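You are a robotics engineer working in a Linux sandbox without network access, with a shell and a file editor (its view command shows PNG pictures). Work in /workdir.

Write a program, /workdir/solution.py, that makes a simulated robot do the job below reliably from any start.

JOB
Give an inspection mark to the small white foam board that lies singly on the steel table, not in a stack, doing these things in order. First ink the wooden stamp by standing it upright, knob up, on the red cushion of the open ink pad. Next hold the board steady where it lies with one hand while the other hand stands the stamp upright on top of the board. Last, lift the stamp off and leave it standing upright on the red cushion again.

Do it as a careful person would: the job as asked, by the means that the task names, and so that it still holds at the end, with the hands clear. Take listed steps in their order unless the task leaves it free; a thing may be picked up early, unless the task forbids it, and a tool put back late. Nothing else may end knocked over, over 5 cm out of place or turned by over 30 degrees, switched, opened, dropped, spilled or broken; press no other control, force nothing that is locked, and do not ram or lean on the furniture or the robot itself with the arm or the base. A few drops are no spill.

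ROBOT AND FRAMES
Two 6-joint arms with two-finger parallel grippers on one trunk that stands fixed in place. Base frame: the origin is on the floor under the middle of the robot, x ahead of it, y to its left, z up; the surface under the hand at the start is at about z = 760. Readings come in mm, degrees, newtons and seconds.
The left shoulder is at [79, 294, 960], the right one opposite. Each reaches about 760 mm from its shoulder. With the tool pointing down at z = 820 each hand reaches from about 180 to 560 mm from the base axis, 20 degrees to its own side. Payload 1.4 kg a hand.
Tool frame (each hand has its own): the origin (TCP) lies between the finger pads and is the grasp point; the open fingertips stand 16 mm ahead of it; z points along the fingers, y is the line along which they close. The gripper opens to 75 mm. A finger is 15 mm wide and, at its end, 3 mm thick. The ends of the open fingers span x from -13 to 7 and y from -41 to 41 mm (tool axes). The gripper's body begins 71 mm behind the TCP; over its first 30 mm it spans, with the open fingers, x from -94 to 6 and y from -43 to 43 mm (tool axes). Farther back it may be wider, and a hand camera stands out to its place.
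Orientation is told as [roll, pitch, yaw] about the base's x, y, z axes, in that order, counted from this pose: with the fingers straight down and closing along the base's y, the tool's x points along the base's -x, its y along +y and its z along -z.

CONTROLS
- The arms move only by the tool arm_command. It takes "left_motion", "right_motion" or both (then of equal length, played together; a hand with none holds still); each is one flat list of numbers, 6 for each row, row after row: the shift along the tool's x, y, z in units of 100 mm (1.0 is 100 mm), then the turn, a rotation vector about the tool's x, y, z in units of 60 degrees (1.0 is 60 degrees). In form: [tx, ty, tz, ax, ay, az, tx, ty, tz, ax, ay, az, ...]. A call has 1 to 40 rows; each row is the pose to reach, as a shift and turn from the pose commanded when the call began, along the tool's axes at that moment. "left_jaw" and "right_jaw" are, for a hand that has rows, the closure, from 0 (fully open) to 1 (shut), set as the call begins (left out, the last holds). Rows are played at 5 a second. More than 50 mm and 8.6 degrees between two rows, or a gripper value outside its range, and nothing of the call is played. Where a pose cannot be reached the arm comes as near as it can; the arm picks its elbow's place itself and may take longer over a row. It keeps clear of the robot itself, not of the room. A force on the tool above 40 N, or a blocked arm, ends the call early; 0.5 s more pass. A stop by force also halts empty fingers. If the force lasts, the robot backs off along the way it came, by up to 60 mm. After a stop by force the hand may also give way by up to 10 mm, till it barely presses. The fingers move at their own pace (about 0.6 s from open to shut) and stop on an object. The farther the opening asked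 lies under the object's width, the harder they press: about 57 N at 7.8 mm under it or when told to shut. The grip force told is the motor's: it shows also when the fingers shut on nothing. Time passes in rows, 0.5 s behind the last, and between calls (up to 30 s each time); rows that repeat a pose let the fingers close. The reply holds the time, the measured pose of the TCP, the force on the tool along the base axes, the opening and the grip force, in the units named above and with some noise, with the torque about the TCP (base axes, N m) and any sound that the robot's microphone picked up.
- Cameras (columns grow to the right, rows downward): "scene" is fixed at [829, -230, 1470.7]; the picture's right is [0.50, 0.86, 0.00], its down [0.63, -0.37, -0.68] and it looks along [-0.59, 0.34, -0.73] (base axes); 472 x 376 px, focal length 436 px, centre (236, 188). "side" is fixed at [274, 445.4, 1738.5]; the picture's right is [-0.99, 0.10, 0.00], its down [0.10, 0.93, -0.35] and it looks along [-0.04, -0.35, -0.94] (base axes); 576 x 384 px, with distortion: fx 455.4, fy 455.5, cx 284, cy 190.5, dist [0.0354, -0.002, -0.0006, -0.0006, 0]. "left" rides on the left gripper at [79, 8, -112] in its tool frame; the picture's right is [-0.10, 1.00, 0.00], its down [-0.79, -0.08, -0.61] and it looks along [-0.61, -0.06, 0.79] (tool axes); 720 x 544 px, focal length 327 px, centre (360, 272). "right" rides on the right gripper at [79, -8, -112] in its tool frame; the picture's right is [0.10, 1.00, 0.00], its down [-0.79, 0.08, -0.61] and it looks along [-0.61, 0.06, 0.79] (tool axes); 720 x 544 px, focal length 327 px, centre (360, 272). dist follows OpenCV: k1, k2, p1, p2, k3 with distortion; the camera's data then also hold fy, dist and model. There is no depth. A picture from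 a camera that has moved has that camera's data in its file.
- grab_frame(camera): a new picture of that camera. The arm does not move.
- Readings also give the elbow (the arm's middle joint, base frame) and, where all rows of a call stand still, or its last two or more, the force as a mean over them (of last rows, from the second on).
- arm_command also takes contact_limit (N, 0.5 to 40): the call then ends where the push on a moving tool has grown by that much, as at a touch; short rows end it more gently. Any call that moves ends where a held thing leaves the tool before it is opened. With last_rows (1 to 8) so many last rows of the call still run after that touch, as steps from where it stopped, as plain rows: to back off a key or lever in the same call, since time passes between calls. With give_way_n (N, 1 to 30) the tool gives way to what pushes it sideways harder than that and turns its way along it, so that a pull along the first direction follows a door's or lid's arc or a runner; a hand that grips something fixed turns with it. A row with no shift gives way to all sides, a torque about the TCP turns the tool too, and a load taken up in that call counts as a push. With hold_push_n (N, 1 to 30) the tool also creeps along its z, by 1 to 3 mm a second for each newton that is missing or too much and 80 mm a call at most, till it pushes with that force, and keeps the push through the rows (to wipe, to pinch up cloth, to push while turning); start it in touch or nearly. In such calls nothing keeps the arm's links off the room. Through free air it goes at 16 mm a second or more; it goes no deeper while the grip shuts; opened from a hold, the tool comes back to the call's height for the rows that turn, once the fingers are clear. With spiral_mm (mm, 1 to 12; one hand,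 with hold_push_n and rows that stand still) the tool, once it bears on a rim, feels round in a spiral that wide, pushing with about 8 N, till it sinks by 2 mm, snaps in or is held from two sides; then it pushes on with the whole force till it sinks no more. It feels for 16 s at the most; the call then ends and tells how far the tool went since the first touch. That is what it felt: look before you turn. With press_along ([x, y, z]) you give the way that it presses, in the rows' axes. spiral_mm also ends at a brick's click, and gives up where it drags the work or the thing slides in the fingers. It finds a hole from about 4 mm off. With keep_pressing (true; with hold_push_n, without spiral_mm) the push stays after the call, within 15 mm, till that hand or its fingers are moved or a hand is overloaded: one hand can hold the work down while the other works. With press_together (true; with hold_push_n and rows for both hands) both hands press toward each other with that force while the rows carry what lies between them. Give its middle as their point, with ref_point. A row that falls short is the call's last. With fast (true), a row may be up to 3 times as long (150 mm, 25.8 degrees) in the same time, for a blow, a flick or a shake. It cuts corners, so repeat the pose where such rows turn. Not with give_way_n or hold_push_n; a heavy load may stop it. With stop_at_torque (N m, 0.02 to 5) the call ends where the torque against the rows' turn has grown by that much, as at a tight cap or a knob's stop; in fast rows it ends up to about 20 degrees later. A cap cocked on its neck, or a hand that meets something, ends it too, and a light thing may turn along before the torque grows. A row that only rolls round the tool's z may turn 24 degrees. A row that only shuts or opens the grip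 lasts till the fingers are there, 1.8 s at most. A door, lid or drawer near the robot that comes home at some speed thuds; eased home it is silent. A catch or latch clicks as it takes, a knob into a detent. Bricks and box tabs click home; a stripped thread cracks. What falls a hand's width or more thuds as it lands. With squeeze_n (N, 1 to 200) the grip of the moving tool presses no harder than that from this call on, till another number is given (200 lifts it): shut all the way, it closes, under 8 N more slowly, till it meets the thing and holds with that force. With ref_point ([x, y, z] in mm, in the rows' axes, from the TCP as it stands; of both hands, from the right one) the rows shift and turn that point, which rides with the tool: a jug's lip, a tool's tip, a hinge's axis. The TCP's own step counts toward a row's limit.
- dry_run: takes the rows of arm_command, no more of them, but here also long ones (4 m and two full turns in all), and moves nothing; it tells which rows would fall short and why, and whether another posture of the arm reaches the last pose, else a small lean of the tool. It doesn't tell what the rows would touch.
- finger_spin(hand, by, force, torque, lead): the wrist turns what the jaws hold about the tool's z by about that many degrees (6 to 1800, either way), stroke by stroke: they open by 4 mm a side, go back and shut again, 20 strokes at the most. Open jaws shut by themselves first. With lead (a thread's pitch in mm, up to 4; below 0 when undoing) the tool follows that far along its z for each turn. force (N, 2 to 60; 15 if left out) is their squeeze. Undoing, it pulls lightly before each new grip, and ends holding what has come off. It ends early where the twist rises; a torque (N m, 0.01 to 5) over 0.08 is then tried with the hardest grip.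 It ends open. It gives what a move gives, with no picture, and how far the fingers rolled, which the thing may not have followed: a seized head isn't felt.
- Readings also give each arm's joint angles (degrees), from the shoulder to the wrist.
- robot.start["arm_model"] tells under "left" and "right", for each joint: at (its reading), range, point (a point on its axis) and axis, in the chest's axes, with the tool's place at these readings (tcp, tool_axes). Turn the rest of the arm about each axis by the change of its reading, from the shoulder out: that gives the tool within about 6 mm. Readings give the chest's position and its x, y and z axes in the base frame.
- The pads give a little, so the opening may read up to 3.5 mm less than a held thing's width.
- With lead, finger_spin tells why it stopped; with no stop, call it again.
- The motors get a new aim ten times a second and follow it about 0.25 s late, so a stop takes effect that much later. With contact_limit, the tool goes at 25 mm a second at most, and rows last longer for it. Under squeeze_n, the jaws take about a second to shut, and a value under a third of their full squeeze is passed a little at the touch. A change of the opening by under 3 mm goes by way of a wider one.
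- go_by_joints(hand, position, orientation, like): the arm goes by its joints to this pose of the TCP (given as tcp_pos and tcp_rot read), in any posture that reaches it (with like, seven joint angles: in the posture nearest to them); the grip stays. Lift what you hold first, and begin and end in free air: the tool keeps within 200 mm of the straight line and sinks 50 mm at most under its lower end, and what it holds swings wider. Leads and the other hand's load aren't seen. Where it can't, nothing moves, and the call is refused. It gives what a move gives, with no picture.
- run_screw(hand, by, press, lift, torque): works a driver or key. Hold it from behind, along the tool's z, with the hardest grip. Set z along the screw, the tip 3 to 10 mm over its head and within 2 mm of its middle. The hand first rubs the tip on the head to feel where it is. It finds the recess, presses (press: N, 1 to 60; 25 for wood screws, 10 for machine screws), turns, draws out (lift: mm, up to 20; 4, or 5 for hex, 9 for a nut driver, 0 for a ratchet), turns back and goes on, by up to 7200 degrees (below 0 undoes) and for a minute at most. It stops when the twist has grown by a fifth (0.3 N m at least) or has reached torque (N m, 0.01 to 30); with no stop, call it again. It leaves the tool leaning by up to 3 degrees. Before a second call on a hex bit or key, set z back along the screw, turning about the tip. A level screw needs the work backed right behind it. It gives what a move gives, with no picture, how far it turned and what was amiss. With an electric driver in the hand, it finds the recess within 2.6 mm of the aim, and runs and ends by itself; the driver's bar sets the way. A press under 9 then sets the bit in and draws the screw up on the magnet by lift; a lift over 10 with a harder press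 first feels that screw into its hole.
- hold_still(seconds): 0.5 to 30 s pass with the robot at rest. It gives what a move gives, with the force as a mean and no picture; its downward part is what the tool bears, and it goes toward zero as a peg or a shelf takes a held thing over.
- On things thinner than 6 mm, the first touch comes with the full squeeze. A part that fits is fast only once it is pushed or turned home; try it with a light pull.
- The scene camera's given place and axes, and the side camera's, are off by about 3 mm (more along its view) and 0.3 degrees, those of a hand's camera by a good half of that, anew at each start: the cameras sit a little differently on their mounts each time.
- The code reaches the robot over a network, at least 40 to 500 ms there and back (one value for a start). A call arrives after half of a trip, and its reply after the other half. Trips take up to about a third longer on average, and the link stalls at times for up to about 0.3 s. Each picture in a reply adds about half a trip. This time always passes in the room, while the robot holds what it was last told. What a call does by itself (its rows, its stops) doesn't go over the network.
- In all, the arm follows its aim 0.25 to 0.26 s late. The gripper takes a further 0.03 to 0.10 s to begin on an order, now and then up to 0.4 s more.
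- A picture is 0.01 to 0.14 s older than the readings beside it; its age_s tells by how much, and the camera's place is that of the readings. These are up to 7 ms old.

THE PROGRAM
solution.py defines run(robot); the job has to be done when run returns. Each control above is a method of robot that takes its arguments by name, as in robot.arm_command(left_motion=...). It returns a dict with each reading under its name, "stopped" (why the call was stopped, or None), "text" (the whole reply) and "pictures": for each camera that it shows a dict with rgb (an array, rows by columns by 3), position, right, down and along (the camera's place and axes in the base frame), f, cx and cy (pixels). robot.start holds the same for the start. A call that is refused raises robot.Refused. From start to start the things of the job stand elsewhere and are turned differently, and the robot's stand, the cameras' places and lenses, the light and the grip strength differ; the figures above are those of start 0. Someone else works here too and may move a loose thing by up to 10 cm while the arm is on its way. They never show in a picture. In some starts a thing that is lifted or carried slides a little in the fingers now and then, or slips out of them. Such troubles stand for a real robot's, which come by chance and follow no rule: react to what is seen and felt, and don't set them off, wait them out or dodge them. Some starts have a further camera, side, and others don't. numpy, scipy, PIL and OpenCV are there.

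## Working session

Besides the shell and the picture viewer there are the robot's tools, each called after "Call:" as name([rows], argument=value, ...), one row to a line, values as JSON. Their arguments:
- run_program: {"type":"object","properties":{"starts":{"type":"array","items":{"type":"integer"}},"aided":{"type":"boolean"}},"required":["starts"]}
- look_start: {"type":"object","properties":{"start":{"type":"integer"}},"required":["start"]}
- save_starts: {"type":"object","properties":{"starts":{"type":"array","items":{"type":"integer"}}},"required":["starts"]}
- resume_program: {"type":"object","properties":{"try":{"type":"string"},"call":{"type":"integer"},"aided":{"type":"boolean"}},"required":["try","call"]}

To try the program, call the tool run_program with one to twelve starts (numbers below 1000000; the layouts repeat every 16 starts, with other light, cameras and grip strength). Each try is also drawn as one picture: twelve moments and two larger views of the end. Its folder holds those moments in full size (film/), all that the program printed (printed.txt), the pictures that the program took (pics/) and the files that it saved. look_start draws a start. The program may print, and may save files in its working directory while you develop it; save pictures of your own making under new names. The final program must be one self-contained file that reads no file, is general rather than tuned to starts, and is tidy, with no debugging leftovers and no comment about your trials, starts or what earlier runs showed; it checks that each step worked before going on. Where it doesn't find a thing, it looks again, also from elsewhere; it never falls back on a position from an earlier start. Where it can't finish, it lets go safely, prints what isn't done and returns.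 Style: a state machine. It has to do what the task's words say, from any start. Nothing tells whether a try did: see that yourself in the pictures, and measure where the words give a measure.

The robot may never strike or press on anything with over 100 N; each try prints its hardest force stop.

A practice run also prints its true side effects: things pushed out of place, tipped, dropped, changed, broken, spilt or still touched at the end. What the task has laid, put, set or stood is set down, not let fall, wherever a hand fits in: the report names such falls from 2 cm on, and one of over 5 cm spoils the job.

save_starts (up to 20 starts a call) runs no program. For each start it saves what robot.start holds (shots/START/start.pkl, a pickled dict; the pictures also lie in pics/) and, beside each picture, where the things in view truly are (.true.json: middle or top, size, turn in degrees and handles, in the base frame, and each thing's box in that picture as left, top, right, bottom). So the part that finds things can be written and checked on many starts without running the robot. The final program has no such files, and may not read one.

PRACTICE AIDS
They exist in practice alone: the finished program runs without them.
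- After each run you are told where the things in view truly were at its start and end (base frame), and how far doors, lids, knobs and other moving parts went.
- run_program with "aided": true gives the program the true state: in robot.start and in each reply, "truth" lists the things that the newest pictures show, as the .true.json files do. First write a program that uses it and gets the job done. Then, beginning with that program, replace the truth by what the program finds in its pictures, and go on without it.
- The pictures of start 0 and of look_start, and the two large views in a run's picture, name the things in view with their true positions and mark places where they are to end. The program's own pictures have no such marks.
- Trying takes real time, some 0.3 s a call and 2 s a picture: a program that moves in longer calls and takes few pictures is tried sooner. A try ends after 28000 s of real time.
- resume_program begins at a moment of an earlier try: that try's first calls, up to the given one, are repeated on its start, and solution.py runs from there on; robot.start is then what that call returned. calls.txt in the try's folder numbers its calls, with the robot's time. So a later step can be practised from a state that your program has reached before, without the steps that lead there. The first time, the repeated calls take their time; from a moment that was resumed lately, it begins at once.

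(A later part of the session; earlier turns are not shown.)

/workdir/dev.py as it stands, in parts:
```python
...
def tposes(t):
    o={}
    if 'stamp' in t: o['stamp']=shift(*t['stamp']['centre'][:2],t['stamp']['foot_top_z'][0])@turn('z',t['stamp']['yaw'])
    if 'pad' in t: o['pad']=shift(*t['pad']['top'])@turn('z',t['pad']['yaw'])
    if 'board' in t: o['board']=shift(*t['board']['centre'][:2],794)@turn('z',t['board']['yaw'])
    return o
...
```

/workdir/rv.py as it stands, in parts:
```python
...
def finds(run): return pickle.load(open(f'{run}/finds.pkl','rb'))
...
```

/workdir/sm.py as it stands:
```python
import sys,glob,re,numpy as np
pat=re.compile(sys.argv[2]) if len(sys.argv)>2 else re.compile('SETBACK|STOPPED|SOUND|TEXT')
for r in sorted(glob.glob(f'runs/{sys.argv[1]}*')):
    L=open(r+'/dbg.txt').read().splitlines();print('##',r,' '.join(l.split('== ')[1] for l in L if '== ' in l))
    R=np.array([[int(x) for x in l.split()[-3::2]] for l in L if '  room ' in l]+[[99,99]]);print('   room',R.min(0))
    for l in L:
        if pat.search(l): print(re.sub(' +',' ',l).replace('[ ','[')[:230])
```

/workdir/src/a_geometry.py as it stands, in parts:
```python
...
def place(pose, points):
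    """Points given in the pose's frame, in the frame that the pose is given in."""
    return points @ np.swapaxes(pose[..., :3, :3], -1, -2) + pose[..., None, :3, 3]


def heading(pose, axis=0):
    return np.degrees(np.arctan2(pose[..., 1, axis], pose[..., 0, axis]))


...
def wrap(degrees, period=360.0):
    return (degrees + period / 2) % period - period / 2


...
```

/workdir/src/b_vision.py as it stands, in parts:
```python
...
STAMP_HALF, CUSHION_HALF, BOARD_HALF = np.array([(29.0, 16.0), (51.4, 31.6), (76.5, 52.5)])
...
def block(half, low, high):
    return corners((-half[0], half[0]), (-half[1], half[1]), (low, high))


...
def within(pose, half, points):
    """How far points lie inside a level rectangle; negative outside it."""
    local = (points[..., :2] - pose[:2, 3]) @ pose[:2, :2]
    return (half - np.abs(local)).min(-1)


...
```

Call:
run_program(starts=[25,27,35,36,37,38], aided=true)

```text
start 25: the program ran to its end; ended at 174 s after 81 calls; force stops 0; side effects: none; picture: runs/028_start25/film.png
truly, at the start (base frame, mm): inspection stamp middle [269.0, -109.0, 798.0], turned -159.0 degrees; ink pad top [321.0, 32.0, 774.0], turned 26.0 degrees; white foam block middle [536.0, -35.0, 777.0], turned 147.0 degrees; ink pad middle [305.0, 65.0, 768.0], turned 26.0 degrees; count key middle [489.0, -308.0, 797.0], slid to -0.0 (shut 0.0, open 5.0); zero key middle [489.0, -347.0, 797.0], slid to -0.0 (shut 0.0, open 5.0); tally counter middle [505.0, -325.0, 783.0], turned -90.0 degrees; second hooked bottom flap middle [530.0, 356.0, 773.0], turned to 2.5 degrees (shut 90.0, open 0.0); second hooked bottom flap middle [543.0, 358.0, 789.0], turned to 3.7 degrees (shut 90.0, open 0.0); second hooked bottom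 flap middle [541.0, 360.0, 786.0], turned to 3.5 degrees (shut 90.0, open 0.0); second hooked bottom flap middle [532.0, 358.0, 770.0], turned to 2.2 degrees (shut 90.0, open 0.0); second hooked bottom flap middle [540.0, 362.0, 783.0], turned to 2.7 degrees (shut 90.0, open 0.0); second hooked bottom flap middle [539.0, 363.0, 779.0], turned to 2.5 degrees (shut 90.0, open 0.0); second hooked bottom flap middle [534.0, 360.0, 767.0], turned to 2.0 degrees (shut 90.0, open 0.0); second hooked bottom flap middle [538.0, 365.0, 776.0], turned to 2.3 degrees (shut 90.0, open 0.0); second hooked bottom flap middle [559.0, 357.0, 791.0], turned to 2.5 degrees (shut 90.0, open 0.0)
truly, at the end (base frame, mm): inspection stamp middle [316.0, 34.0, 812.0], turned -152.0 degrees; ink pad top [321.0, 32.0, 774.0], turned 26.0 degrees; white foam block middle [537.0, -33.0, 777.0], turned 148.0 degrees; zero key middle [489.0, -347.0, 797.0], slid to -0.0 (shut 0.0, open 5.0); count key middle [489.0, -308.0, 797.0], slid to -0.0 (shut 0.0, open 5.0); tally counter middle [505.0, -325.0, 783.0], turned -90.0 degrees; bottom tongue flap middle [539.0, 380.0, 791.0], turned to -3.5 degrees (shut 90.0, open 0.0); bottom tongue flap middle [537.0, 381.0, 788.0], turned to -3.8 degrees (shut 90.0, open 0.0); bottom tongue flap middle [536.0, 383.0, 785.0], turned to -3.2 degrees (shut 90.0, open 0.0); bottom tongue flap middle [528.0, 378.0, 775.0], turned to -2.6 degrees (shut 90.0, open 0.0); bottom tongue flap middle [535.0, 385.0, 781.0], turned to -2.5 degrees (shut 90.0, open 0.0); bottom tongue flap middle [534.0, 386.0, 778.0], turned to -2.3 degrees (shut 90.0, open 0.0); second hooked bottom flap middle [530.0, 356.0, 773.0], turned to 2.5 degrees (shut 90.0, open 0.0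); second hooked bottom flap middle [543.0, 358.0, 789.0], turned to 3.7 degrees (shut 90.0, open 0.0); bottom tongue flap middle [552.0, 378.0, 794.0], turned to -3.7 degrees (shut 90.0, open 0.0); bottom tongue flap middle [562.0, 381.0, 797.0], turned to -3.7 degrees (shut 90.0, open 0.0)
truly, parts that move: count key slides from 0 (shut) to 5 (open) mm: -0 at the start, -0 to -0 on the way, -0 at the end; zero key slides from 0 (shut) to 5 (open) mm: -0 at the start, -0 to -0 on the way, -0 at the end; second hooked bottom flap turns from 90 (shut) to 0 (open) degrees: 2.5 at the start, 2.5 to 2.5 on the way, 2.5 at the end; second hooked bottom flap turns from 90 (shut) to 0 (open) degrees: 3.7 at the start, 3.7 to 3.7 on the way, 3.7 at the end; second hooked bottom flap turns from 90 (shut) to 0 (open) degrees: 3.5 at the start, 3.5 to 3.5 on the way, 3.5 at the end; second hooked bottom flap turns from 90 (shut) to 0 (open) degrees: 2.2 at the start, 2.2 to 2.2 on the way, 2.2 at the end; second hooked bottom flap turns from 90 (shut) to 0 (open) degrees: 2.7 at the start, 2.7 to 2.7 on the way, 2.7 at the end; second hooked bottom flap turns from 90 (shut) to 0 (open) degrees: 2.5 at the start, 2.5 to 2.5 on the way, 2.5 at the end
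The board is marked, and the stamp stands on its cushion.

start 27: the program ran to its end; ended at 140 s after 76 calls; force stops 0; side effects: none; picture: runs/028_start27/film.png
truly, at the start (base frame, mm): inspection stamp middle [434.0, -161.0, 798.0], turned 15.0 degrees; ink pad top [390.0, 252.0, 774.0], turned -38.0 degrees; white foam block middle [421.0, 15.0, 777.0], turned -25.0 degrees; ink pad middle [412.0, 281.0, 768.0], turned -38.0 degrees; check scale tare button middle [496.0, -510.0, 779.0], slid to -0.0 (shut 0.0, open 2.0); zero key middle [489.0, -297.0, 797.0], slid to -0.0 (shut 0.0, open 5.0); count key middle [489.0, -258.0, 797.0], slid to -0.0 (shut 0.0, open 5.0); gold label sticker middle [495.0, -595.0, 760.0], turned -90.0 degrees; tally counter middle [505.0, -275.0, 783.0], turned -90.0 degrees; gold label sticker middle [495.0, -635.0, 760.0], turned -90.0 degrees; gold label sticker middle [535.0, -595.0, 760.0], turned -90.0 degrees; check scale middle [585.0, -460.0, 769.0], turned -93.0 degrees; sticker backing card middle [535.0, -615.0, 760.0], turned -90.0 degrees; gold label sticker middle [535.0, -635.0, 760.0], turned -90.0 degrees; gold label sticker middle [575.0, -595.0, 760.0], turned -90.0 degrees; second hooked bottom flap middle [530.0, 406.0, 773.0], turned to 2.5 degrees (shut 90.0, open 0.0)
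truly, at the end (base frame, mm): inspection stamp middle [392.0, 252.0, 812.0], turned 142.0 degrees; ink pad top [391.0, 252.0, 774.0], turned -38.0 degrees; white foam block middle [420.0, 17.0, 777.0], turned -25.0 degrees; ink pad middle [413.0, 280.0, 768.0], turned -38.0 degrees; zero key middle [489.0, -297.0, 797.0], slid to -0.0 (shut 0.0, open 5.0); count key middle [489.0, -258.0, 797.0], slid to -0.0 (shut 0.0, open 5.0); check scale tare button middle [496.0, -510.0, 779.0], slid to -0.0 (shut 0.0, open 2.0); bottom tongue flap middle [539.0, 430.0, 791.0], turned to -3.5 degrees (shut 90.0, open 0.0); tally counter middle [505.0, -275.0, 783.0], turned -90.0 degrees; bottom tongue flap middle [528.0, 428.0, 775.0], turned to -2.6 degrees (shut 90.0, open 0.0); second hooked bottom flap middle [530.0, 406.0, 773.0], turned to 2.5 degrees (shut 90.0, open 0.0); second hooked bottom flap middle [543.0, 408.0, 789.0], turned to 3.7 degrees (shut 90.0, open 0.0); second hooked bottom flap middle [541.0, 410.0, 786.0], turned to 3.5 degrees (shut 90.0, open 0.0); bottom tongue flap middle [535.0, 435.0, 781.0], turned to -2.5 degrees (shut 90.0, open 0.0); second hooked bottom flap middle [540.0, 412.0, 783.0], turned to 2.7 degrees (shut 90.0, open 0.0); bottom tongue flap middle [534.0, 436.0, 778.0], turned to -2.3 degrees (shut 90.0, open 0.0)
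truly, parts that move: check scale tare button slides from 0 (shut) to 2 (open) mm: -0 at the start, -0 to -0 on the way, -0 at the end; zero key slides from 0 (shut) to 5 (open) mm: -0 at the start, -0 to -0 on the way, -0 at the end; count key slides from 0 (shut) to 5 (open) mm: -0 at the start, -0 to -0 on the way, -0 at the end; second hooked bottom flap turns from 90 (shut) to 0 (open) degrees: 2.5 at the start, 2.5 to 2.5 on the way, 2.5 at the end; bottom tongue flap turns from 90 (shut) to 0 (open) degrees: -3.5 at the start, -3.5 to -3.5 on the way, -3.5 at the end; bottom tongue flap turns from 90 (shut) to 0 (open) degrees: -3.8 at the start, -3.8 to -3.8 on the way, -3.8 at the end; bottom tongue flap turns from 90 (shut) to 0 (open) degrees: -2.6 at the start, -2.6 to -2.6 on the way, -2.6 at the end; second hooked bottom flap turns from 90 (shut) to 0 (open) degrees: 2.5 at the start, 2.5 to 2.5 on the way, 2.5 at the end
The board is marked, and the stamp stands on its cushion.

start 35: the program ran to its end; ended at 157 s after 86 calls; force stops 0; side effects: none; picture: runs/028_start35/film.png
truly, at the start (base frame, mm): inspection stamp middle [332.0, 33.0, 798.0], turned 33.0 degrees; ink pad top [289.0, 178.0, 774.0], turned -1.0 degrees; white foam block middle [555.0, -12.0, 777.0], turned -15.0 degrees; ink pad middle [290.0, 214.0, 768.0], turned -1.0 degrees; count key middle [489.0, -208.0, 797.0], slid to -0.0 (shut 0.0, open 5.0); zero key middle [489.0, -247.0, 797.0], slid to -0.0 (shut 0.0, open 5.0); tally counter middle [505.0, -225.0, 783.0], turned -90.0 degrees; second hooked bottom flap middle [530.0, 456.0, 773.0], turned to 2.5 degrees (shut 90.0, open 0.0); second hooked bottom flap middle [543.0, 458.0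, 789.0], turned to 3.7 degrees (shut 90.0, open 0.0); second hooked bottom flap middle [541.0, 460.0, 786.0], turned to 3.5 degrees (shut 90.0, open 0.0); second hooked bottom flap middle [532.0, 458.0, 770.0], turned to 2.2 degrees (shut 90.0, open 0.0); second hooked bottom flap middle [540.0, 462.0, 783.0], turned to 2.7 degrees (shut 90.0, open 0.0); second hooked bottom flap middle [539.0, 463.0, 779.0], turned to 2.5 degrees (shut 90.0, open 0.0); second hooked bottom flap middle [559.0, 457.0, 791.0], turned to 2.5 degrees (shut 90.0, open 0.0); second hooked bottom flap middle [534.0, 460.0, 767.0], turned to 2.0 degrees (shut 90.0, open 0.0); second hooked bottom flap middle [538.0, 465.0, 776.0], turned to 2.3 degrees (shut 90.0, open 0.0)
truly, at the end (base frame, mm): inspection stamp middle [291.0, 177.0, 812.0], turned -2.0 degrees; ink pad top [294.0, 175.0, 774.0], turned -1.0 degrees; white foam block middle [554.0, -12.0, 777.0], turned -15.0 degrees; check scale tare button middle [496.0, -461.0, 779.0], slid to -0.0 (shut 0.0, open 2.0); ink pad middle [295.0, 211.0, 768.0], turned -1.0 degrees; zero key middle [489.0, -247.0, 797.0], slid to -0.0 (shut 0.0, open 5.0); count key middle [489.0, -208.0, 797.0], slid to -0.0 (shut 0.0, open 5.0); second hooked bottom flap middle [530.0, 456.0, 773.0], turned to 2.5 degrees (shut 90.0, open 0.0); second hooked bottom flap middle [543.0, 458.0, 789.0], turned to 3.7 degrees (shut 90.0, open 0.0); bottom tongue flap middle [539.0, 480.0, 791.0], turned to -3.5 degrees (shut 90.0, open 0.0); second hooked bottom flap middle [541.0, 460.0, 786.0], turned to 3.5 degrees (shut 90.0, open 0.0); bottom tongue flap middle [537.0, 481.0, 788.0], turned to -3.8 degrees (shut 90.0, open 0.0); bottom tongue flap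 middle [528.0, 478.0, 775.0], turned to -2.6 degrees (shut 90.0, open 0.0); bottom tongue flap middle [536.0, 483.0, 785.0], turned to -3.2 degrees (shut 90.0, open 0.0); bottom tongue flap middle [535.0, 485.0, 781.0], turned to -2.5 degrees (shut 90.0, open 0.0); bottom tongue flap middle [534.0, 486.0, 778.0], turned to -2.3 degrees (shut 90.0, open 0.0)
truly, parts that move: count key slides from 0 (shut) to 5 (open) mm: -0 at the start, -0 to -0 on the way, -0 at the end; zero key slides from 0 (shut) to 5 (open) mm: -0 at the start, -0 to -0 on the way, -0 at the end; second hooked bottom flap turns from 90 (shut) to 0 (open) degrees: 2.5 at the start, 2.5 to 2.5 on the way, 2.5 at the end; second hooked bottom flap turns from 90 (shut) to 0 (open) degrees: 3.7 at the start, 3.7 to 3.7 on the way, 3.7 at the end; second hooked bottom flap turns from 90 (shut) to 0 (open) degrees: 3.5 at the start, 3.5 to 3.5 on the way, 3.5 at the end; second hooked bottom flap turns from 90 (shut) to 0 (open) degrees: 2.2 at the start, 2.2 to 2.2 on the way, 2.2 at the end; second hooked bottom flap turns from 90 (shut) to 0 (open) degrees: 2.7 at the start, 2.7 to 2.7 on the way, 2.7 at the end; second hooked bottom flap turns from 90 (shut) to 0 (open) degrees: 2.5 at the start, 2.5 to 2.5 on the way, 2.5 at the end
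The board is marked, and the stamp stands on its cushion.

start 36: the program ran to its end; ended at 148 s after 79 calls; force stops 0; side effects: none; picture: runs/028_start36/film.png
truly, at the start (base frame, mm): inspection stamp middle [399.0, -188.0, 798.0], turned -61.0 degrees; ink pad top [406.0, 181.0, 774.0], turned 99.0 degrees; white foam block middle [601.0, 16.0, 777.0], turned 56.0 degrees; ink pad middle [370.0, 175.0, 768.0], turned 99.0 degrees; count key middle [489.0, -258.0, 797.0], slid to -0.0 (shut 0.0, open 5.0); zero key middle [489.0, -297.0, 797.0], slid to -0.0 (shut 0.0, open 5.0); tally counter middle [505.0, -275.0, 783.0], turned -90.0 degrees; second hooked bottom flap middle [530.0, 406.0, 773.0], turned to 2.5 degrees (shut 90.0, open 0.0); second hooked bottom flap middle [543.0, 408.0, 789.0], turned to 3.7 degrees (shut 90.0, open 0.0); second hooked bottom flap middle [541.0, 410.0, 786.0], turned to 3.5 degrees (shut 90.0, open 0.0); second hooked bottom flap middle [532.0, 408.0, 770.0], turned to 2.2 degrees (shut 90.0, open 0.0); second hooked bottom flap middle [540.0, 412.0, 783.0], turned to 2.7 degrees (shut 90.0, open 0.0); second hooked bottom flap middle [539.0, 413.0, 779.0], turned to 2.5 degrees (shut 90.0, open 0.0); second hooked bottom flap middle [559.0, 407.0, 791.0], turned to 2.5 degrees (shut 90.0, open 0.0); second hooked bottom flap middle [534.0, 410.0, 767.0], turned to 2.0 degrees (shut 90.0, open 0.0); second hooked bottom flap middle [538.0, 415.0, 776.0], turned to 2.3 degrees (shut 90.0, open 0.0)
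truly, at the end (base frame, mm): inspection stamp middle [409.0, 180.0, 812.0], turned -81.0 degrees; ink pad top [410.0, 179.0, 774.0], turned 99.0 degrees; white foam block middle [601.0, 16.0, 777.0], turned 56.0 degrees; zero key middle [489.0, -297.0, 797.0], slid to -0.0 (shut 0.0, open 5.0); count key middle [489.0, -258.0, 797.0], slid to -0.0 (shut 0.0, open 5.0); bottom tongue flap middle [539.0, 430.0, 791.0], turned to -3.5 degrees (shut 90.0, open 0.0); bottom tongue flap middle [528.0, 428.0, 775.0], turned to -2.6 degrees (shut 90.0, open 0.0); check scale tare button middle [496.0, -511.0, 779.0], slid to -0.0 (shut 0.0, open 2.0); second hooked bottom flap middle [530.0, 406.0, 773.0], turned to 2.5 degrees (shut 90.0, open 0.0); second hooked bottom flap middle [543.0, 408.0, 789.0], turned to 3.7 degrees (shut 90.0, open 0.0); bottom tongue flap middle [552.0, 428.0, 794.0], turned to -3.7 degrees (shut 90.0, open 0.0); ink pad middle [375.0, 174.0, 768.0], turned 99.0 degrees; tally counter middle [505.0, -275.0, 783.0], turned -90.0 degrees; second hooked bottom flap middle [559.0, 407.0, 791.0], turned to 2.5 degrees (shut 90.0, open 0.0); bottom tongue flap middle [565.0, 424.0, 800.0], turned to -3.5 degrees (shut 90.0, open 0.0); bottom tongue flap middle [562.0, 431.0, 797.0], turned to -3.7 degrees (shut 90.0, open 0.0)
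truly, parts that move: count key slides from 0 (shut) to 5 (open) mm: -0 at the start, -0 to -0 on the way, -0 at the end; zero key slides from 0 (shut) to 5 (open) mm: -0 at the start, -0 to -0 on the way, -0 at the end; second hooked bottom flap turns from 90 (shut) to 0 (open) degrees: 2.5 at the start, 2.5 to 2.5 on the way, 2.5 at the end; second hooked bottom flap turns from 90 (shut) to 0 (open) degrees: 3.7 at the start, 3.7 to 3.7 on the way, 3.7 at the end; second hooked bottom flap turns from 90 (shut) to 0 (open) degrees: 3.5 at the start, 3.5 to 3.5 on the way, 3.5 at the end; second hooked bottom flap turns from 90 (shut) to 0 (open) degrees: 2.2 at the start, 2.2 to 2.2 on the way, 2.2 at the end; second hooked bottom flap turns from 90 (shut) to 0 (open) degrees: 2.7 at the start, 2.7 to 2.7 on the way, 2.7 at the end; second hooked bottom flap turns from 90 (shut) to 0 (open) degrees: 2.5 at the start, 2.5 to 2.5 on the way, 2.5 at the end
The board is marked, and the stamp stands on its cushion.

start 37: the program ran to its end; ended at 154 s after 78 calls; force stops 0; side effects: none; picture: runs/028_start37/film.png
truly, at the start (base frame, mm): inspection stamp middle [327.0, -67.0, 798.0], turned 104.0 degrees; ink pad top [283.0, 274.0, 774.0], turned -100.0 degrees; white foam block middle [475.0, -54.0, 777.0], turned 41.0 degrees; ink pad middle [319.0, 268.0, 768.0], turned -100.0 degrees; count key middle [439.0, -258.0, 797.0], slid to -0.0 (shut 0.0, open 5.0); zero key middle [439.0, -297.0, 797.0], slid to -0.0 (shut 0.0, open 5.0); tally counter middle [455.0, -275.0, 783.0], turned -90.0 degrees; second hooked bottom flap middle [493.0, 408.0, 789.0], turned to 3.7 degrees (shut 90.0, open 0.0); second hooked bottom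 flap middle [480.0, 406.0, 773.0], turned to 2.5 degrees (shut 90.0, open 0.0); second hooked bottom flap middle [491.0, 410.0, 786.0], turned to 3.5 degrees (shut 90.0, open 0.0); second hooked bottom flap middle [490.0, 412.0, 783.0], turned to 2.7 degrees (shut 90.0, open 0.0); second hooked bottom flap middle [509.0, 407.0, 791.0], turned to 2.5 degrees (shut 90.0, open 0.0); second hooked bottom flap middle [523.0, 403.0, 798.0], turned to 3.6 degrees (shut 90.0, open 0.0); second hooked bottom flap middle [489.0, 413.0, 779.0], turned to 2.5 degrees (shut 90.0, open 0.0); second hooked bottom flap middle [488.0, 415.0, 776.0], turned to 2.3 degrees (shut 90.0, open 0.0); second hooked bottom flap middle [520.0, 411.0, 795.0], turned to 3.2 degrees (shut 90.0, open 0.0)
truly, at the end (base frame, mm): inspection stamp middle [281.0, 275.0, 812.0], turned 81.0 degrees; ink pad top [285.0, 273.0, 774.0], turned -100.0 degrees; white foam block middle [477.0, -53.0, 777.0], turned 42.0 degrees; ink pad middle [321.0, 266.0, 768.0], turned -100.0 degrees; zero key middle [439.0, -297.0, 797.0], slid to -0.0 (shut 0.0, open 5.0); bottom tongue flap middle [489.0, 430.0, 791.0], turned to -3.5 degrees (shut 90.0, open 0.0); count key middle [439.0, -258.0, 797.0], slid to -0.0 (shut 0.0, open 5.0); second hooked bottom flap middle [493.0, 408.0, 789.0], turned to 3.7 degrees (shut 90.0, open 0.0); second hooked bottom flap middle [480.0, 406.0, 773.0], turned to 2.5 degrees (shut 90.0, open 0.0); bottom tongue flap middle [502.0, 428.0, 794.0], turned to -3.7 degrees (shut 90.0, open 0.0); check scale tare button middle [446.0, -511.0, 779.0], slid to -0.0 (shut 0.0, open 2.0); second hooked bottom flap middle [509.0, 407.0, 791.0], turned to 2.5 degrees (shut 90.0,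 open 0.0); bottom tongue flap middle [515.0, 424.0, 800.0], turned to -3.5 degrees (shut 90.0, open 0.0); bottom tongue flap middle [512.0, 431.0, 797.0], turned to -3.7 degrees (shut 90.0, open 0.0); tally counter middle [455.0, -275.0, 783.0], turned -90.0 degrees; second hooked bottom flap middle [523.0, 403.0, 798.0], turned to 3.6 degrees (shut 90.0, open 0.0)
truly, parts that move: count key slides from 0 (shut) to 5 (open) mm: -0 at the start, -0 to -0 on the way, -0 at the end; zero key slides from 0 (shut) to 5 (open) mm: -0 at the start, -0 to -0 on the way, -0 at the end; second hooked bottom flap turns from 90 (shut) to 0 (open) degrees: 3.7 at the start, 3.7 to 3.7 on the way, 3.7 at the end; second hooked bottom flap turns from 90 (shut) to 0 (open) degrees: 2.5 at the start, 2.5 to 2.5 on the way, 2.5 at the end; second hooked bottom flap turns from 90 (shut) to 0 (open) degrees: 3.5 at the start, 3.5 to 3.5 on the way, 3.5 at the end; second hooked bottom flap turns from 90 (shut) to 0 (open) degrees: 2.7 at the start, 2.7 to 2.7 on the way, 2.7 at the end; second hooked bottom flap turns from 90 (shut) to 0 (open) degrees: 2.5 at the start, 2.5 to 2.5 on the way, 2.5 at the end; second hooked bottom flap turns from 90 (shut) to 0 (open) degrees: 3.6 at the start, 3.6 to 3.6 on the way, 3.6 at the end
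The board is marked, and the stamp stands on its cushion.

start 38: the program ran to its end; ended at 183 s after 83 calls; force stops 0; side effects: none; picture: runs/028_start38/film.png
truly, at the start (base frame, mm): inspection stamp middle [291.0, -136.0, 798.0], turned -89.0 degrees; ink pad top [290.0, 237.0, 774.0], turned -48.0 degrees; white foam block middle [342.0, 8.0, 777.0], turned -48.0 degrees; ink pad middle [317.0, 261.0, 768.0], turned -48.0 degrees; count key middle [439.0, -258.0, 797.0], slid to -0.0 (shut 0.0, open 5.0); zero key middle [439.0, -297.0, 797.0], slid to -0.0 (shut 0.0, open 5.0); tally counter middle [455.0, -275.0, 783.0], turned -90.0 degrees; second hooked bottom flap middle [493.0, 408.0, 789.0], turned to 3.7 degrees (shut 90.0, open 0.0); second hooked bottom flap middle [480.0, 406.0, 773.0], turned to 2.5 degrees (shut 90.0, open 0.0); second hooked bottom flap middle [491.0, 410.0, 786.0], turned to 3.5 degrees (shut 90.0, open 0.0); second hooked bottom flap middle [490.0, 412.0, 783.0], turned to 2.7 degrees (shut 90.0, open 0.0); second hooked bottom flap middle [508.0, 407.0, 791.0], turned to 2.5 degrees (shut 90.0, open 0.0); second hooked bottom flap middle [482.0, 408.0, 770.0], turned to 2.2 degrees (shut 90.0, open 0.0); second hooked bottom flap middle [523.0, 403.0, 798.0], turned to 3.6 degrees (shut 90.0, open 0.0); second hooked bottom flap middle [489.0, 413.0, 779.0], turned to 2.5 degrees (shut 90.0, open 0.0); second hooked bottom flap middle [488.0, 415.0, 776.0], turned to 2.3 degrees (shut 90.0, open 0.0)
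truly, at the end (base frame, mm): inspection stamp middle [293.0, 236.0, 812.0], turned -48.0 degrees; ink pad top [291.0, 237.0, 774.0], turned -48.0 degrees; white foam block middle [317.0, -79.0, 777.0], turned -54.0 degrees; zero key middle [439.0, -297.0, 797.0], slid to -0.0 (shut 0.0, open 5.0); ink pad middle [317.0, 261.0, 768.0], turned -48.0 degrees; count key middle [439.0, -258.0, 797.0], slid to -0.0 (shut 0.0, open 5.0); bottom tongue flap middle [489.0, 430.0, 791.0], turned to -3.5 degrees (shut 90.0, open 0.0); bottom tongue flap middle [487.0, 431.0, 788.0], turned to -3.8 degrees (shut 90.0, open 0.0); second hooked bottom flap middle [493.0, 408.0, 789.0], turned to 3.7 degrees (shut 90.0, open 0.0); second hooked bottom flap middle [491.0, 410.0, 786.0], turned to 3.5 degrees (shut 90.0, open 0.0); bottom tongue flap middle [478.0, 428.0, 775.0], turned to -2.6 degrees (shut 90.0, open 0.0); second hooked bottom flap middle [480.0, 406.0, 773.0], turned to 2.5 degrees (shut 90.0, open 0.0); second hooked bottom flap middle [490.0, 412.0, 783.0], turned to 2.7 degrees (shut 90.0, open 0.0); second hooked bottom flap middle [489.0, 413.0, 779.0], turned to 2.5 degrees (shut 90.0, open 0.0); bottom tongue flap middle [502.0, 428.0, 794.0], turned to -3.7 degrees (shut 90.0, open 0.0); check scale tare button middle [446.0, -510.0, 779.0], slid to -0.0 (shut 0.0, open 2.0)
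truly, parts that move: count key slides from 0 (shut) to 5 (open) mm: -0 at the start, -0 to -0 on the way, -0 at the end; zero key slides from 0 (shut) to 5 (open) mm: -0 at the start, -0 to -0 on the way, -0 at the end; second hooked bottom flap turns from 90 (shut) to 0 (open) degrees: 3.7 at the start, 3.7 to 3.7 on the way, 3.7 at the end; second hooked bottom flap turns from 90 (shut) to 0 (open) degrees: 2.5 at the start, 2.5 to 2.5 on the way, 2.5 at the end; second hooked bottom flap turns from 90 (shut) to 0 (open) degrees: 3.5 at the start, 3.5 to 3.5 on the way, 3.5 at the end; second hooked bottom flap turns from 90 (shut) to 0 (open) degrees: 2.7 at the start, 2.7 to 2.7 on the way, 2.7 at the end; second hooked bottom flap turns from 90 (shut) to 0 (open) degrees: 2.5 at the start, 2.5 to 2.5 on the way, 2.5 at the end; second hooked bottom flap turns from 90 (shut) to 0 (open) degrees: 2.2 at the start, 2.2 to 2.2 on the way, 2.2 at the end
The board is marked, and the stamp stands on its cushion.
```

```bash
cd /workdir && python sm.py 028 'SETBACK|STOPPED|SOUND|TEXT|pressed'; cat t_fixed.py; sed -n 18,32p runs/028_start35/dbg.txt | cut -c1-200; grep -n -A12 "== mark" runs/028_start25/dbg.txt | head -0; sed -n 26,75p runs/028_start25/dbg.txt | cut -c1-190
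```

```text
## runs/028_start25 survey fetch fetch ink hold mark put_back survey
   room [23 30]
[52 t 114] pressed [1.0 4.6 -6.4 -0.2 0.4 0.1]
## runs/028_start27 survey fetch ink hold mark put_back survey
   room [26 28]
[46 t 94] pressed [6.6 14.8 -3.7 1.2 -1.4 -1.2]
## runs/028_start35 survey fetch ink hold mark put_back survey
   room [13 23]
[49 t 98] pressed [-15.1 -15.5 1.7 -0.8 1.2 -0.5]
## runs/028_start36 survey fetch ink hold mark put_back survey
   room [47 38]
[46 t 92] pressed [21.7 -7.4 4.7 0.4 -0.7 0.8]
## runs/028_start37 survey fetch ink hold mark put_back survey
   room [29 36]
[47 t 99] pressed [-3.1 5.4 -2.4 0.0 0.4 0.2]
## runs/028_start38 survey fetch fetch ink hold hold mark put_back survey
   room [22 32]
[56 t 132] pressed [7.7 16.0 -7.2 1.6 -0.4 1.3]
import sys,os
os.environ['OMP_NUM_THREADS']='1';os.environ['OPENBLAS_NUM_THREADS']='1'
from rv import *
from multiprocessing import Pool
cv2.setNumThreads(1)
N=('board','pad','stamp')
def one(run):
    P=[p for p in finds(run) if p['tag'] and p['tag'][1] in('scene','side')];out=[]
    tags=sorted({p['tag'] for p in P if p['tag'][1]=='scene'})
    for tg in tags:
        p=[p for p in P if p['tag']==tg][0]
        if len(p['truth'])<3: continue
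        pic,v=getview(run,p);pm=picmap(run);v2=View(getpic(pm[tg[0]+1]))
        q=[q for q in P if q['tag']==(tg[0]+1,'side')]
        if q: v2=getview(run,q[0])[1]
        T=tposes(p['truth'])
        for key,vs in (('both',[v,v2]),('scene',[v])):
            S=find_fixed(vs,N,p['things'])
            on=stands_on(settled(S['stamp'].pose),settled(S['pad'].pose),TRAY_HALF) if S['stamp'].pose is not None else None
            for n in N:
                e=difference(T[n],like(S[n].pose,T[n])) if S[n].pose is not None else np.full(6,999)
                out.append((key,n,run[5:],tg[0],np.hypot(*e[:2]),abs(e[2]),abs(e[5]),S[n].quality*100))
            if on!=(T['stamp'][2,3]>770): print('ON wrong',run,tg,key,on,flush=True)
    return out
if __name__=='__main__':
    runs=sorted(sum((glob.glob(f'runs/{p}*') for p in sys.argv[1:]),[]))
    R=sum(Pool(2).map(one,runs),[])
    for k in sorted({r[:2] for r in R}):
        S=[r for r in R if r[:2]==k];A=np.array([r[4:] for r in S])
        print(k,len(A),'xy,z,yaw,q pct 0/50/95/100',*np.percentile(A,[0,50,95,100],axis=0).T,[S[i][2:4] for i in np.argsort(A[:,3])[:2]])
[ 14 t   25]     l glide [-1.0  0.6 -3.4  0.4  0.5 -0.1] lag [-0.0 -1.1 -0.4  0.1  0.2  0.1] F [-0.9, 0.7, -2.4]
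[ 15 t   25]   held (15, 'left') q0.86 [ 332.5   46.0  777.8] yaw 33 lean 1.7 d [-0.6  0.5  1.2 -0.8  1.1 -0.1]  | true [332.0, 35.0, 815.0] yaw 33.0 tilt 1 foot 776.0
[ 15 t   25] == ink
[ 17 t   28]   held (17, 'left') q0.85 [ 282.5  185.7  796.3] yaw -1 lean 0.4 d [-0.2  0.5  0.3  0.4  0.2  0.0]  | true [284.0, 176.0, 834.0] yaw 0.0 tilt 2 foot 795.0
[ 17 t   28]   find (17, 'left') pad q0.75 [ 287.2  185.5  773.9] yaw -1 lean 0.2 err [-7.1 -3.9  9.3 -3.7 -4.4 -0.6] 0.4s  | true [289.0, 178.0, 774.0] yaw -1.0 tilt None foot 0
[ 18 t   30]     l glide [-1.3  0.1 -1.7  0.1  0.4 -0.0] lag [ 0.2  0.3 -0.6 -0.5 -0.2  0.3] F [-5.1, 0.7, -0.1]
[ 19 t   31]     l glide [ 2.1 -0.5  0.8  0.0 -0.4  0.0] lag [ 0.2 -0.6 -0.4 -0.1 -0.1  0.3] F [1.3, -1.3, -2.3]
[ 19 t   31]     l settle [ 2.1 -0.5  0.8  0.0 -0.4  0.0]
[ 20 t   34]     l touch_down [ 1.6 -1.4  2.4 -0.6 -0.4  0.1] F [-2.4, 1.6, 10.5]
[ 21 t   34]   held (21, 'left') q0.87 [ 288.6  185.6  776.0] yaw -1 lean 1.4 d [-0.6  2.1 -0.3  2.0  0.8 -0.2]  | true [292.0, 176.0, 812.0] yaw -1.0 tilt 0 foot 774.0
[ 23 t   38]     l set_opening 62.0 62.3 0.1
[ 24 t   38]   held (24, 'left') q0.95 [ 288.6  184.3  775.4] yaw -1 lean 0.7 d [ 0.1 -0.3 -0.7 -0.6  0.1  0.1]  | true [293.0, 177.0, 812.0] yaw -1.0 tilt 0 foot 774.0
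[ 24 t   38] == hold
[ 26 t   52]     l travel [ 0.0  0.0 -0.7 -0.1  0.2 -0.4] q [  18.0    4.0  101.0   71.0    4.0    3.0]
[ 26 t   52]     r set_opening 75.0 74.9 0.1
[ 19 t   35] == ink
[ 21 t   39]   held (21, 'left') q0.86 [ 325.2   28.3  795.1] yaw 26 lean 0.2 d [ 0.0 -0.8 -0.4 -0.2  0.3 -0.5]  | true [328.0, 43.0, 837.0] yaw -155.0 tilt 2 foot 797.0
[ 21 t   39]   find (21, 'left') pad q0.88 [ 317.8   22.8  773.9] yaw 27 lean 0.3 err [ 5.2  3.0 -4.5  5.1  3.8 -1.6] 0.3s  | true [321.0, 32.0, 774.0] yaw 26.0 tilt None foot 0
[ 22 t   41]     l glide [-0.6  1.5  1.4 -0.1  0.3 -0.0] lag [-0.4 -0.5  0.3 -0.6  0.5 -0.3] F [5.6, -2.4, -1.1]
[ 23 t   42]     l glide [-0.9 -0.0 -0.5 -0.0 -0.1 -0.2] lag [-0.1  0.4 -0.2 -0.1  0.3 -0.3] F [-2.2, 4.6, -1.0]
[ 23 t   42]     l settle [-0.9 -0.0 -0.5 -0.0 -0.1 -0.2]
[ 24 t   44]     l touch_down [-0.4  1.0  1.2  0.2  0.2  0.3] F [0.8, -0.2, 6.4]
[ 25 t   44]   held (25, 'left') q0.90 [ 316.9   24.4  775.3] yaw 28 lean 0.3 d [-0.3  0.4  0.2 -0.4  0.1  0.2]  | true [319.0, 37.0, 813.0] yaw -152.0 tilt 2 foot 774.0
[ 27 t   49]     l set_opening 62.0 61.6 0.0
[ 28 t   49]   held (28, 'left') q0.96 [ 316.5   23.1  774.6] yaw 27 lean 2.4 d [-0.9 -0.8 -1.5  1.0  2.2 -0.4]  | true [320.0, 37.0, 812.0] yaw -152.0 tilt 0 foot 774.0
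[ 28 t   49] == hold
[ 30 t   63]     l travel [ 1.6  0.4 -0.1  0.2 -0.0 -0.1] q [ 24.0  -4.0 105.0  69.0  -7.0   6.0]
[ 30 t   63]     r set_opening 75.0 74.9 0.1
[ 31 t   69]     r travel [ 1.1 -1.5  3.0 -0.3 -0.5  0.2] q [  1.0  60.0  51.0  65.0  40.0  94.0]
[ 32 t   69]   find (32, 'right') board q0.95 [540.8 -36.9 794.1] yaw 147 lean 0.2 err [-0.9 -0.6 -2.3 -0.6 -3.8  2.3] 0.2s  | true [536.0, -35.0, 777.0] yaw 147.0 tilt 0 foot 760.0
[ 33 t   74]     r set_opening 0 0.4 0.0
[ 35 t   76]   find (35, 'right') board q0.91 [540.2 -36.7 794.1] yaw 147 lean 0.0 err [-0.6 -0.6 -2.7 -0.3 -3.4  2.4] 0.3s  | true [536.0, -35.0, 777.0] yaw 147.0 tilt 0 foot 760.0
[ 36 t   78]     r glide [-2.2  0.3 -4.1  0.2  0.5 -0.0] lag [ 0.2  0.3 -0.6  0.3 -0.6  0.3] F [-0.2, -1.1, 0.1]
[ 37 t   79]     r glide [-3.1  0.4 -4.7 -0.2  0.7  0.1] lag [ 0.1 -0.3 -0.8  0.4 -0.3  0.0] F [-4.5, -0.7, -0.7]
[ 38 t   80]     r glide [ 0.8  0.2  0.1 -0.0  0.0  0.0] lag [-0.1 -0.7  0.1  0.0 -0.2  0.0] F [9.0, -0.3, -3.1]
[ 38 t   80]     r settle [ 0.8  0.2  0.1 -0.0  0.0  0.0]
[ 40 t   84]     r bearing [-1.67, 0.39, 1.47]
[ 42 t   87]     r bearing [-3.51, -1.4, 6.49]
[ 42 t   87] == mark
[ 42 t   87]     l set_opening 62.0 61.6 0.1
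[ 43 t   96]     l travel [ 1.6  0.3  1.1  0.1  0.1  0.4] q [-31.0   6.0 119.0  34.0 -37.0  64.0]
[ 44 t   96]   find (44, 'left') stamp q0.92 [ 318.2   26.6  774.0] yaw 27 lean 0.2 err [ 4.2  1.0 -4.9  3.3  1.7 -1.4] 0.3s  | true [320.0, 37.0, 812.0] yaw -152.0 tilt 0 foot 774.0
[ 46 t   99]   find (46, 'left') stamp q0.76 [ 317.3   24.1  774.0] yaw 27 lean 0.1 err [ 4.7  2.5 -6.3  2.9  1.4 -1.5] 2.9s  | true [320.0, 37.0, 812.0] yaw -152.0 tilt 0 foot 774.0
[ 47 t  103]     l glide [-0.5 -1.1  0.5  0.1 -0.1 -0.4] lag [-0.0  0.4 -0.2  0.0  0.3 -0.4] F [-4.3, 2.8, 0.4]
[ 47 t  103]     l settle [-0.5 -1.1  0.5  0.1 -0.1 -0.4]
[ 48 t  106]     l set_opening 0 27.3 35.1
[ 49 t  108]     l glide [-1.1  1.1 -1.9  0.3  0.1  0.1] lag [-0.1 -0.7 -0.7  0.3  0.0 -0.1] F [0.0, -0.4, -3.1]
[ 50 t  108]   held (50, 'left') q0.68 [ 317.0   25.8  789.8] yaw 25 lean 6.4 d [ 0.9  0.3 -2.4  5.6 -2.5 -2.4]  | true [318.0, 38.0, 830.0] yaw -152.0 tilt 0 foot 791.0
[ 51 t  114]     room 57 true 56
[ 52 t  114]   held (52, 'left') q0.86 [541.0 -28.1 819.4] yaw 59 lean 6.4 d [-0.9  0.6  2.8 -6.6 -1.3  2.4]  | true [538.0, -16.0, 853.0] yaw -120.0 tilt 6 foot 812.0
[ 52 t  114]   pressed [ 1.0  4.6 -6.4 -0.2  0.4  0.1]
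[ 52 t  114]   foam (52, 'left') True 383 0.99  | true [537.0, -34.0, 771.0] yaw 148.0 tilt 0 foot 754.0
[ 53 t  116]     r bearing [-2.52, -0.4, 6.13]
[ 54 t  118]     room 24 true 31
[ 54 t  118]     l glide [ 0.2 -0.5  0.8 -0.0 -0.1 -0.1] lag [-0.1  0.6 -0.4  0.0  0.2  0.1] F [-11.9, 5.5, -0.5]
[ 54 t  118]     l settle [ 0.2 -0.5  0.8 -0.0 -0.1 -0.1]
[ 55 t  120]     room 23 true 30
[ 56 t  122]     room 25 true 33
[ 56 t  122]     l touch_down [-2.0 -0.2 -5.5 -0.0  0.3 -0.1] F [-0.1, 0.9, 2.8]
[ 57 t  122]   held (57, 'left') q0.85 [542.8 -30.4 777.1] yaw 57 lean 0.6 d [ 0.5 -0.2 -0.5  0.3  0.2  0.1]  | true [541.0, -23.0, 820.0] yaw -123.0 tilt 1 foot 781.0
[ 58 t  124]     room 25 true 34
[ 59 t  126]     room 32 true 39
[ 59 t  126]     l set_opening 62.0 62.1 0.0
[ 60 t  126]   held (60, 'left') q0.93 [543.3 -29.0 779.4] yaw 57 lean 0.4 d [ 0.4  1.3  1.1 -0.2 -0.8  0.4]  | true [540.0, -23.0, 820.0] yaw -123.0 tilt 0 foot 782.0
[ 61 t  128]     r bearing [-1.78, -0.89, 5.84]
```

```bash
cd /workdir && cat > t_marg.py <<'EOF'
from rv import *
import sys
out=[]
for run in sorted(sum((glob.glob(f'runs/{p}*') for p in sys.argv[1:]),[])):
    P=finds(run);B=None
    for p in P:
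        t=p['truth']
        if 'board' in t: B=tposes(t)['board']
        if p['kind']=='held' and p['args'][2]>50 and 'stamp' in t and 777<t['stamp']['foot_top_z'][0]<790 and B is not None:
            S=tposes(t)['stamp'];rel=np.linalg.inv(B)@S;m=within(B,BOARD_HALF,place(S,block(STAMP_HALF,0,0))).min()
            xy=np.abs(rel[:2,3]);out.append((run[5:],m,xy[0]-24,xy[1]-8,wrap(heading(rel),180),t['stamp'].get('tilt')))
for o in sorted(out,key=lambda o:o[1])[:8]: print(o[0],np.array(o[1:],float))
A=np.array([o[1:] for o in out],float);print(len(A),np.percentile(A[:,:3],[0,5,50,95,100],axis=0).T,A[:,4].max())
EOF
python t_marg.py 017 019 025 028; python t_fixed.py 025 028
```

```text
017_start20 [-3.3  5.2 30.3  3.0  0.0]
028_start36 [-0.4 -7.6 28.4  1.0  0.0]
028_start35 [ 3.6 -6.0 24.4  1.0  0.0]
028_start25 [ 12.3 -20.7   2.9  89.0   0.0]
025_start26 [ 12.6   1.0   2.6  89.0   0.0]
017_start18 [ 13.2   2.0   1.8 -88.0   0.0]
019_start9 [13.4 -0.2  1.9 89.0  0.0]
025_start31 [ 14.3   4.6   1.2 -90.0   0.0]
26 [[ -3.3   0.6  17.6  26.7  27.3]
 [-20.7  -7.2  -0.0   5.0   5.6]
 [ -4.3  -4.1  -0.4  27.4  30.3]] 0.0
ON wrong runs/025_start27 (73, 'scene') both False
ON wrong runs/025_start27 (73, 'scene') scene False
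ON wrong runs/025_start25 (67, 'scene') both False
ON wrong runs/025_start25 (67, 'scene') scene False
ON wrong runs/028_start35 (67, 'scene') both False
ON wrong runs/028_start35 (67, 'scene') scene False
('both', 'board') 31 xy,z,yaw,q pct 0/50/95/100 [ 0.4  4.8  6.4  6.7] [ 0.0  0.1  0.2  0.3] [ 0.0  0.3  0.5  0.7] [ 93.6  99.1  99.8  99.9] [('028_start35', 67), ('025_start25', 67)]
('both', 'pad') 31 xy,z,yaw,q pct 0/50/95/100 [ 0.3  4.6  9.2  9.6] [ 0.0  0.0  0.3  0.4] [ 0.0  0.2  0.5  0.5] [ 78.5  95.0  98.9  99.3] [('025_start32', 77), ('025_start27', 93)]
('both', 'stamp') 31 xy,z,yaw,q pct 0/50/95/100 [  0.5   4.8   8.8  66.5] [  0.0   0.0   0.0  33.0] [ 0.0  0.9  2.4  6.3] [ 76.8  94.7  98.5  98.6] [('028_start35', 67), ('028_start37', 5)]
('scene', 'board') 31 xy,z,yaw,q pct 0/50/95/100 [  1.5   6.3  10.4  10.5] [ 0.0  0.1  0.2  0.4] [ 0.0  0.3  0.6  0.9] [ 77.8  98.6  99.5  99.7] [('028_start35', 67), ('025_start25', 67)]
('scene', 'pad') 31 xy,z,yaw,q pct 0/50/95/100 [  1.0   6.1  18.3  18.5] [ 0.0  0.0  0.3  0.3] [ 0.0  0.2  0.6  0.8] [ 71.7  88.2  97.2  97.4] [('025_start31', 77), ('025_start32', 77)]
('scene', 'stamp') 31 xy,z,yaw,q pct 0/50/95/100 [  1.8   7.2  16.6  66.5] [  0.0   0.0   0.0  33.0] [ 0.0  1.5  5.0  6.3] [ 76.8  90.6  93.6  94.2] [('028_start35', 67), ('025_start30', 5)]
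```

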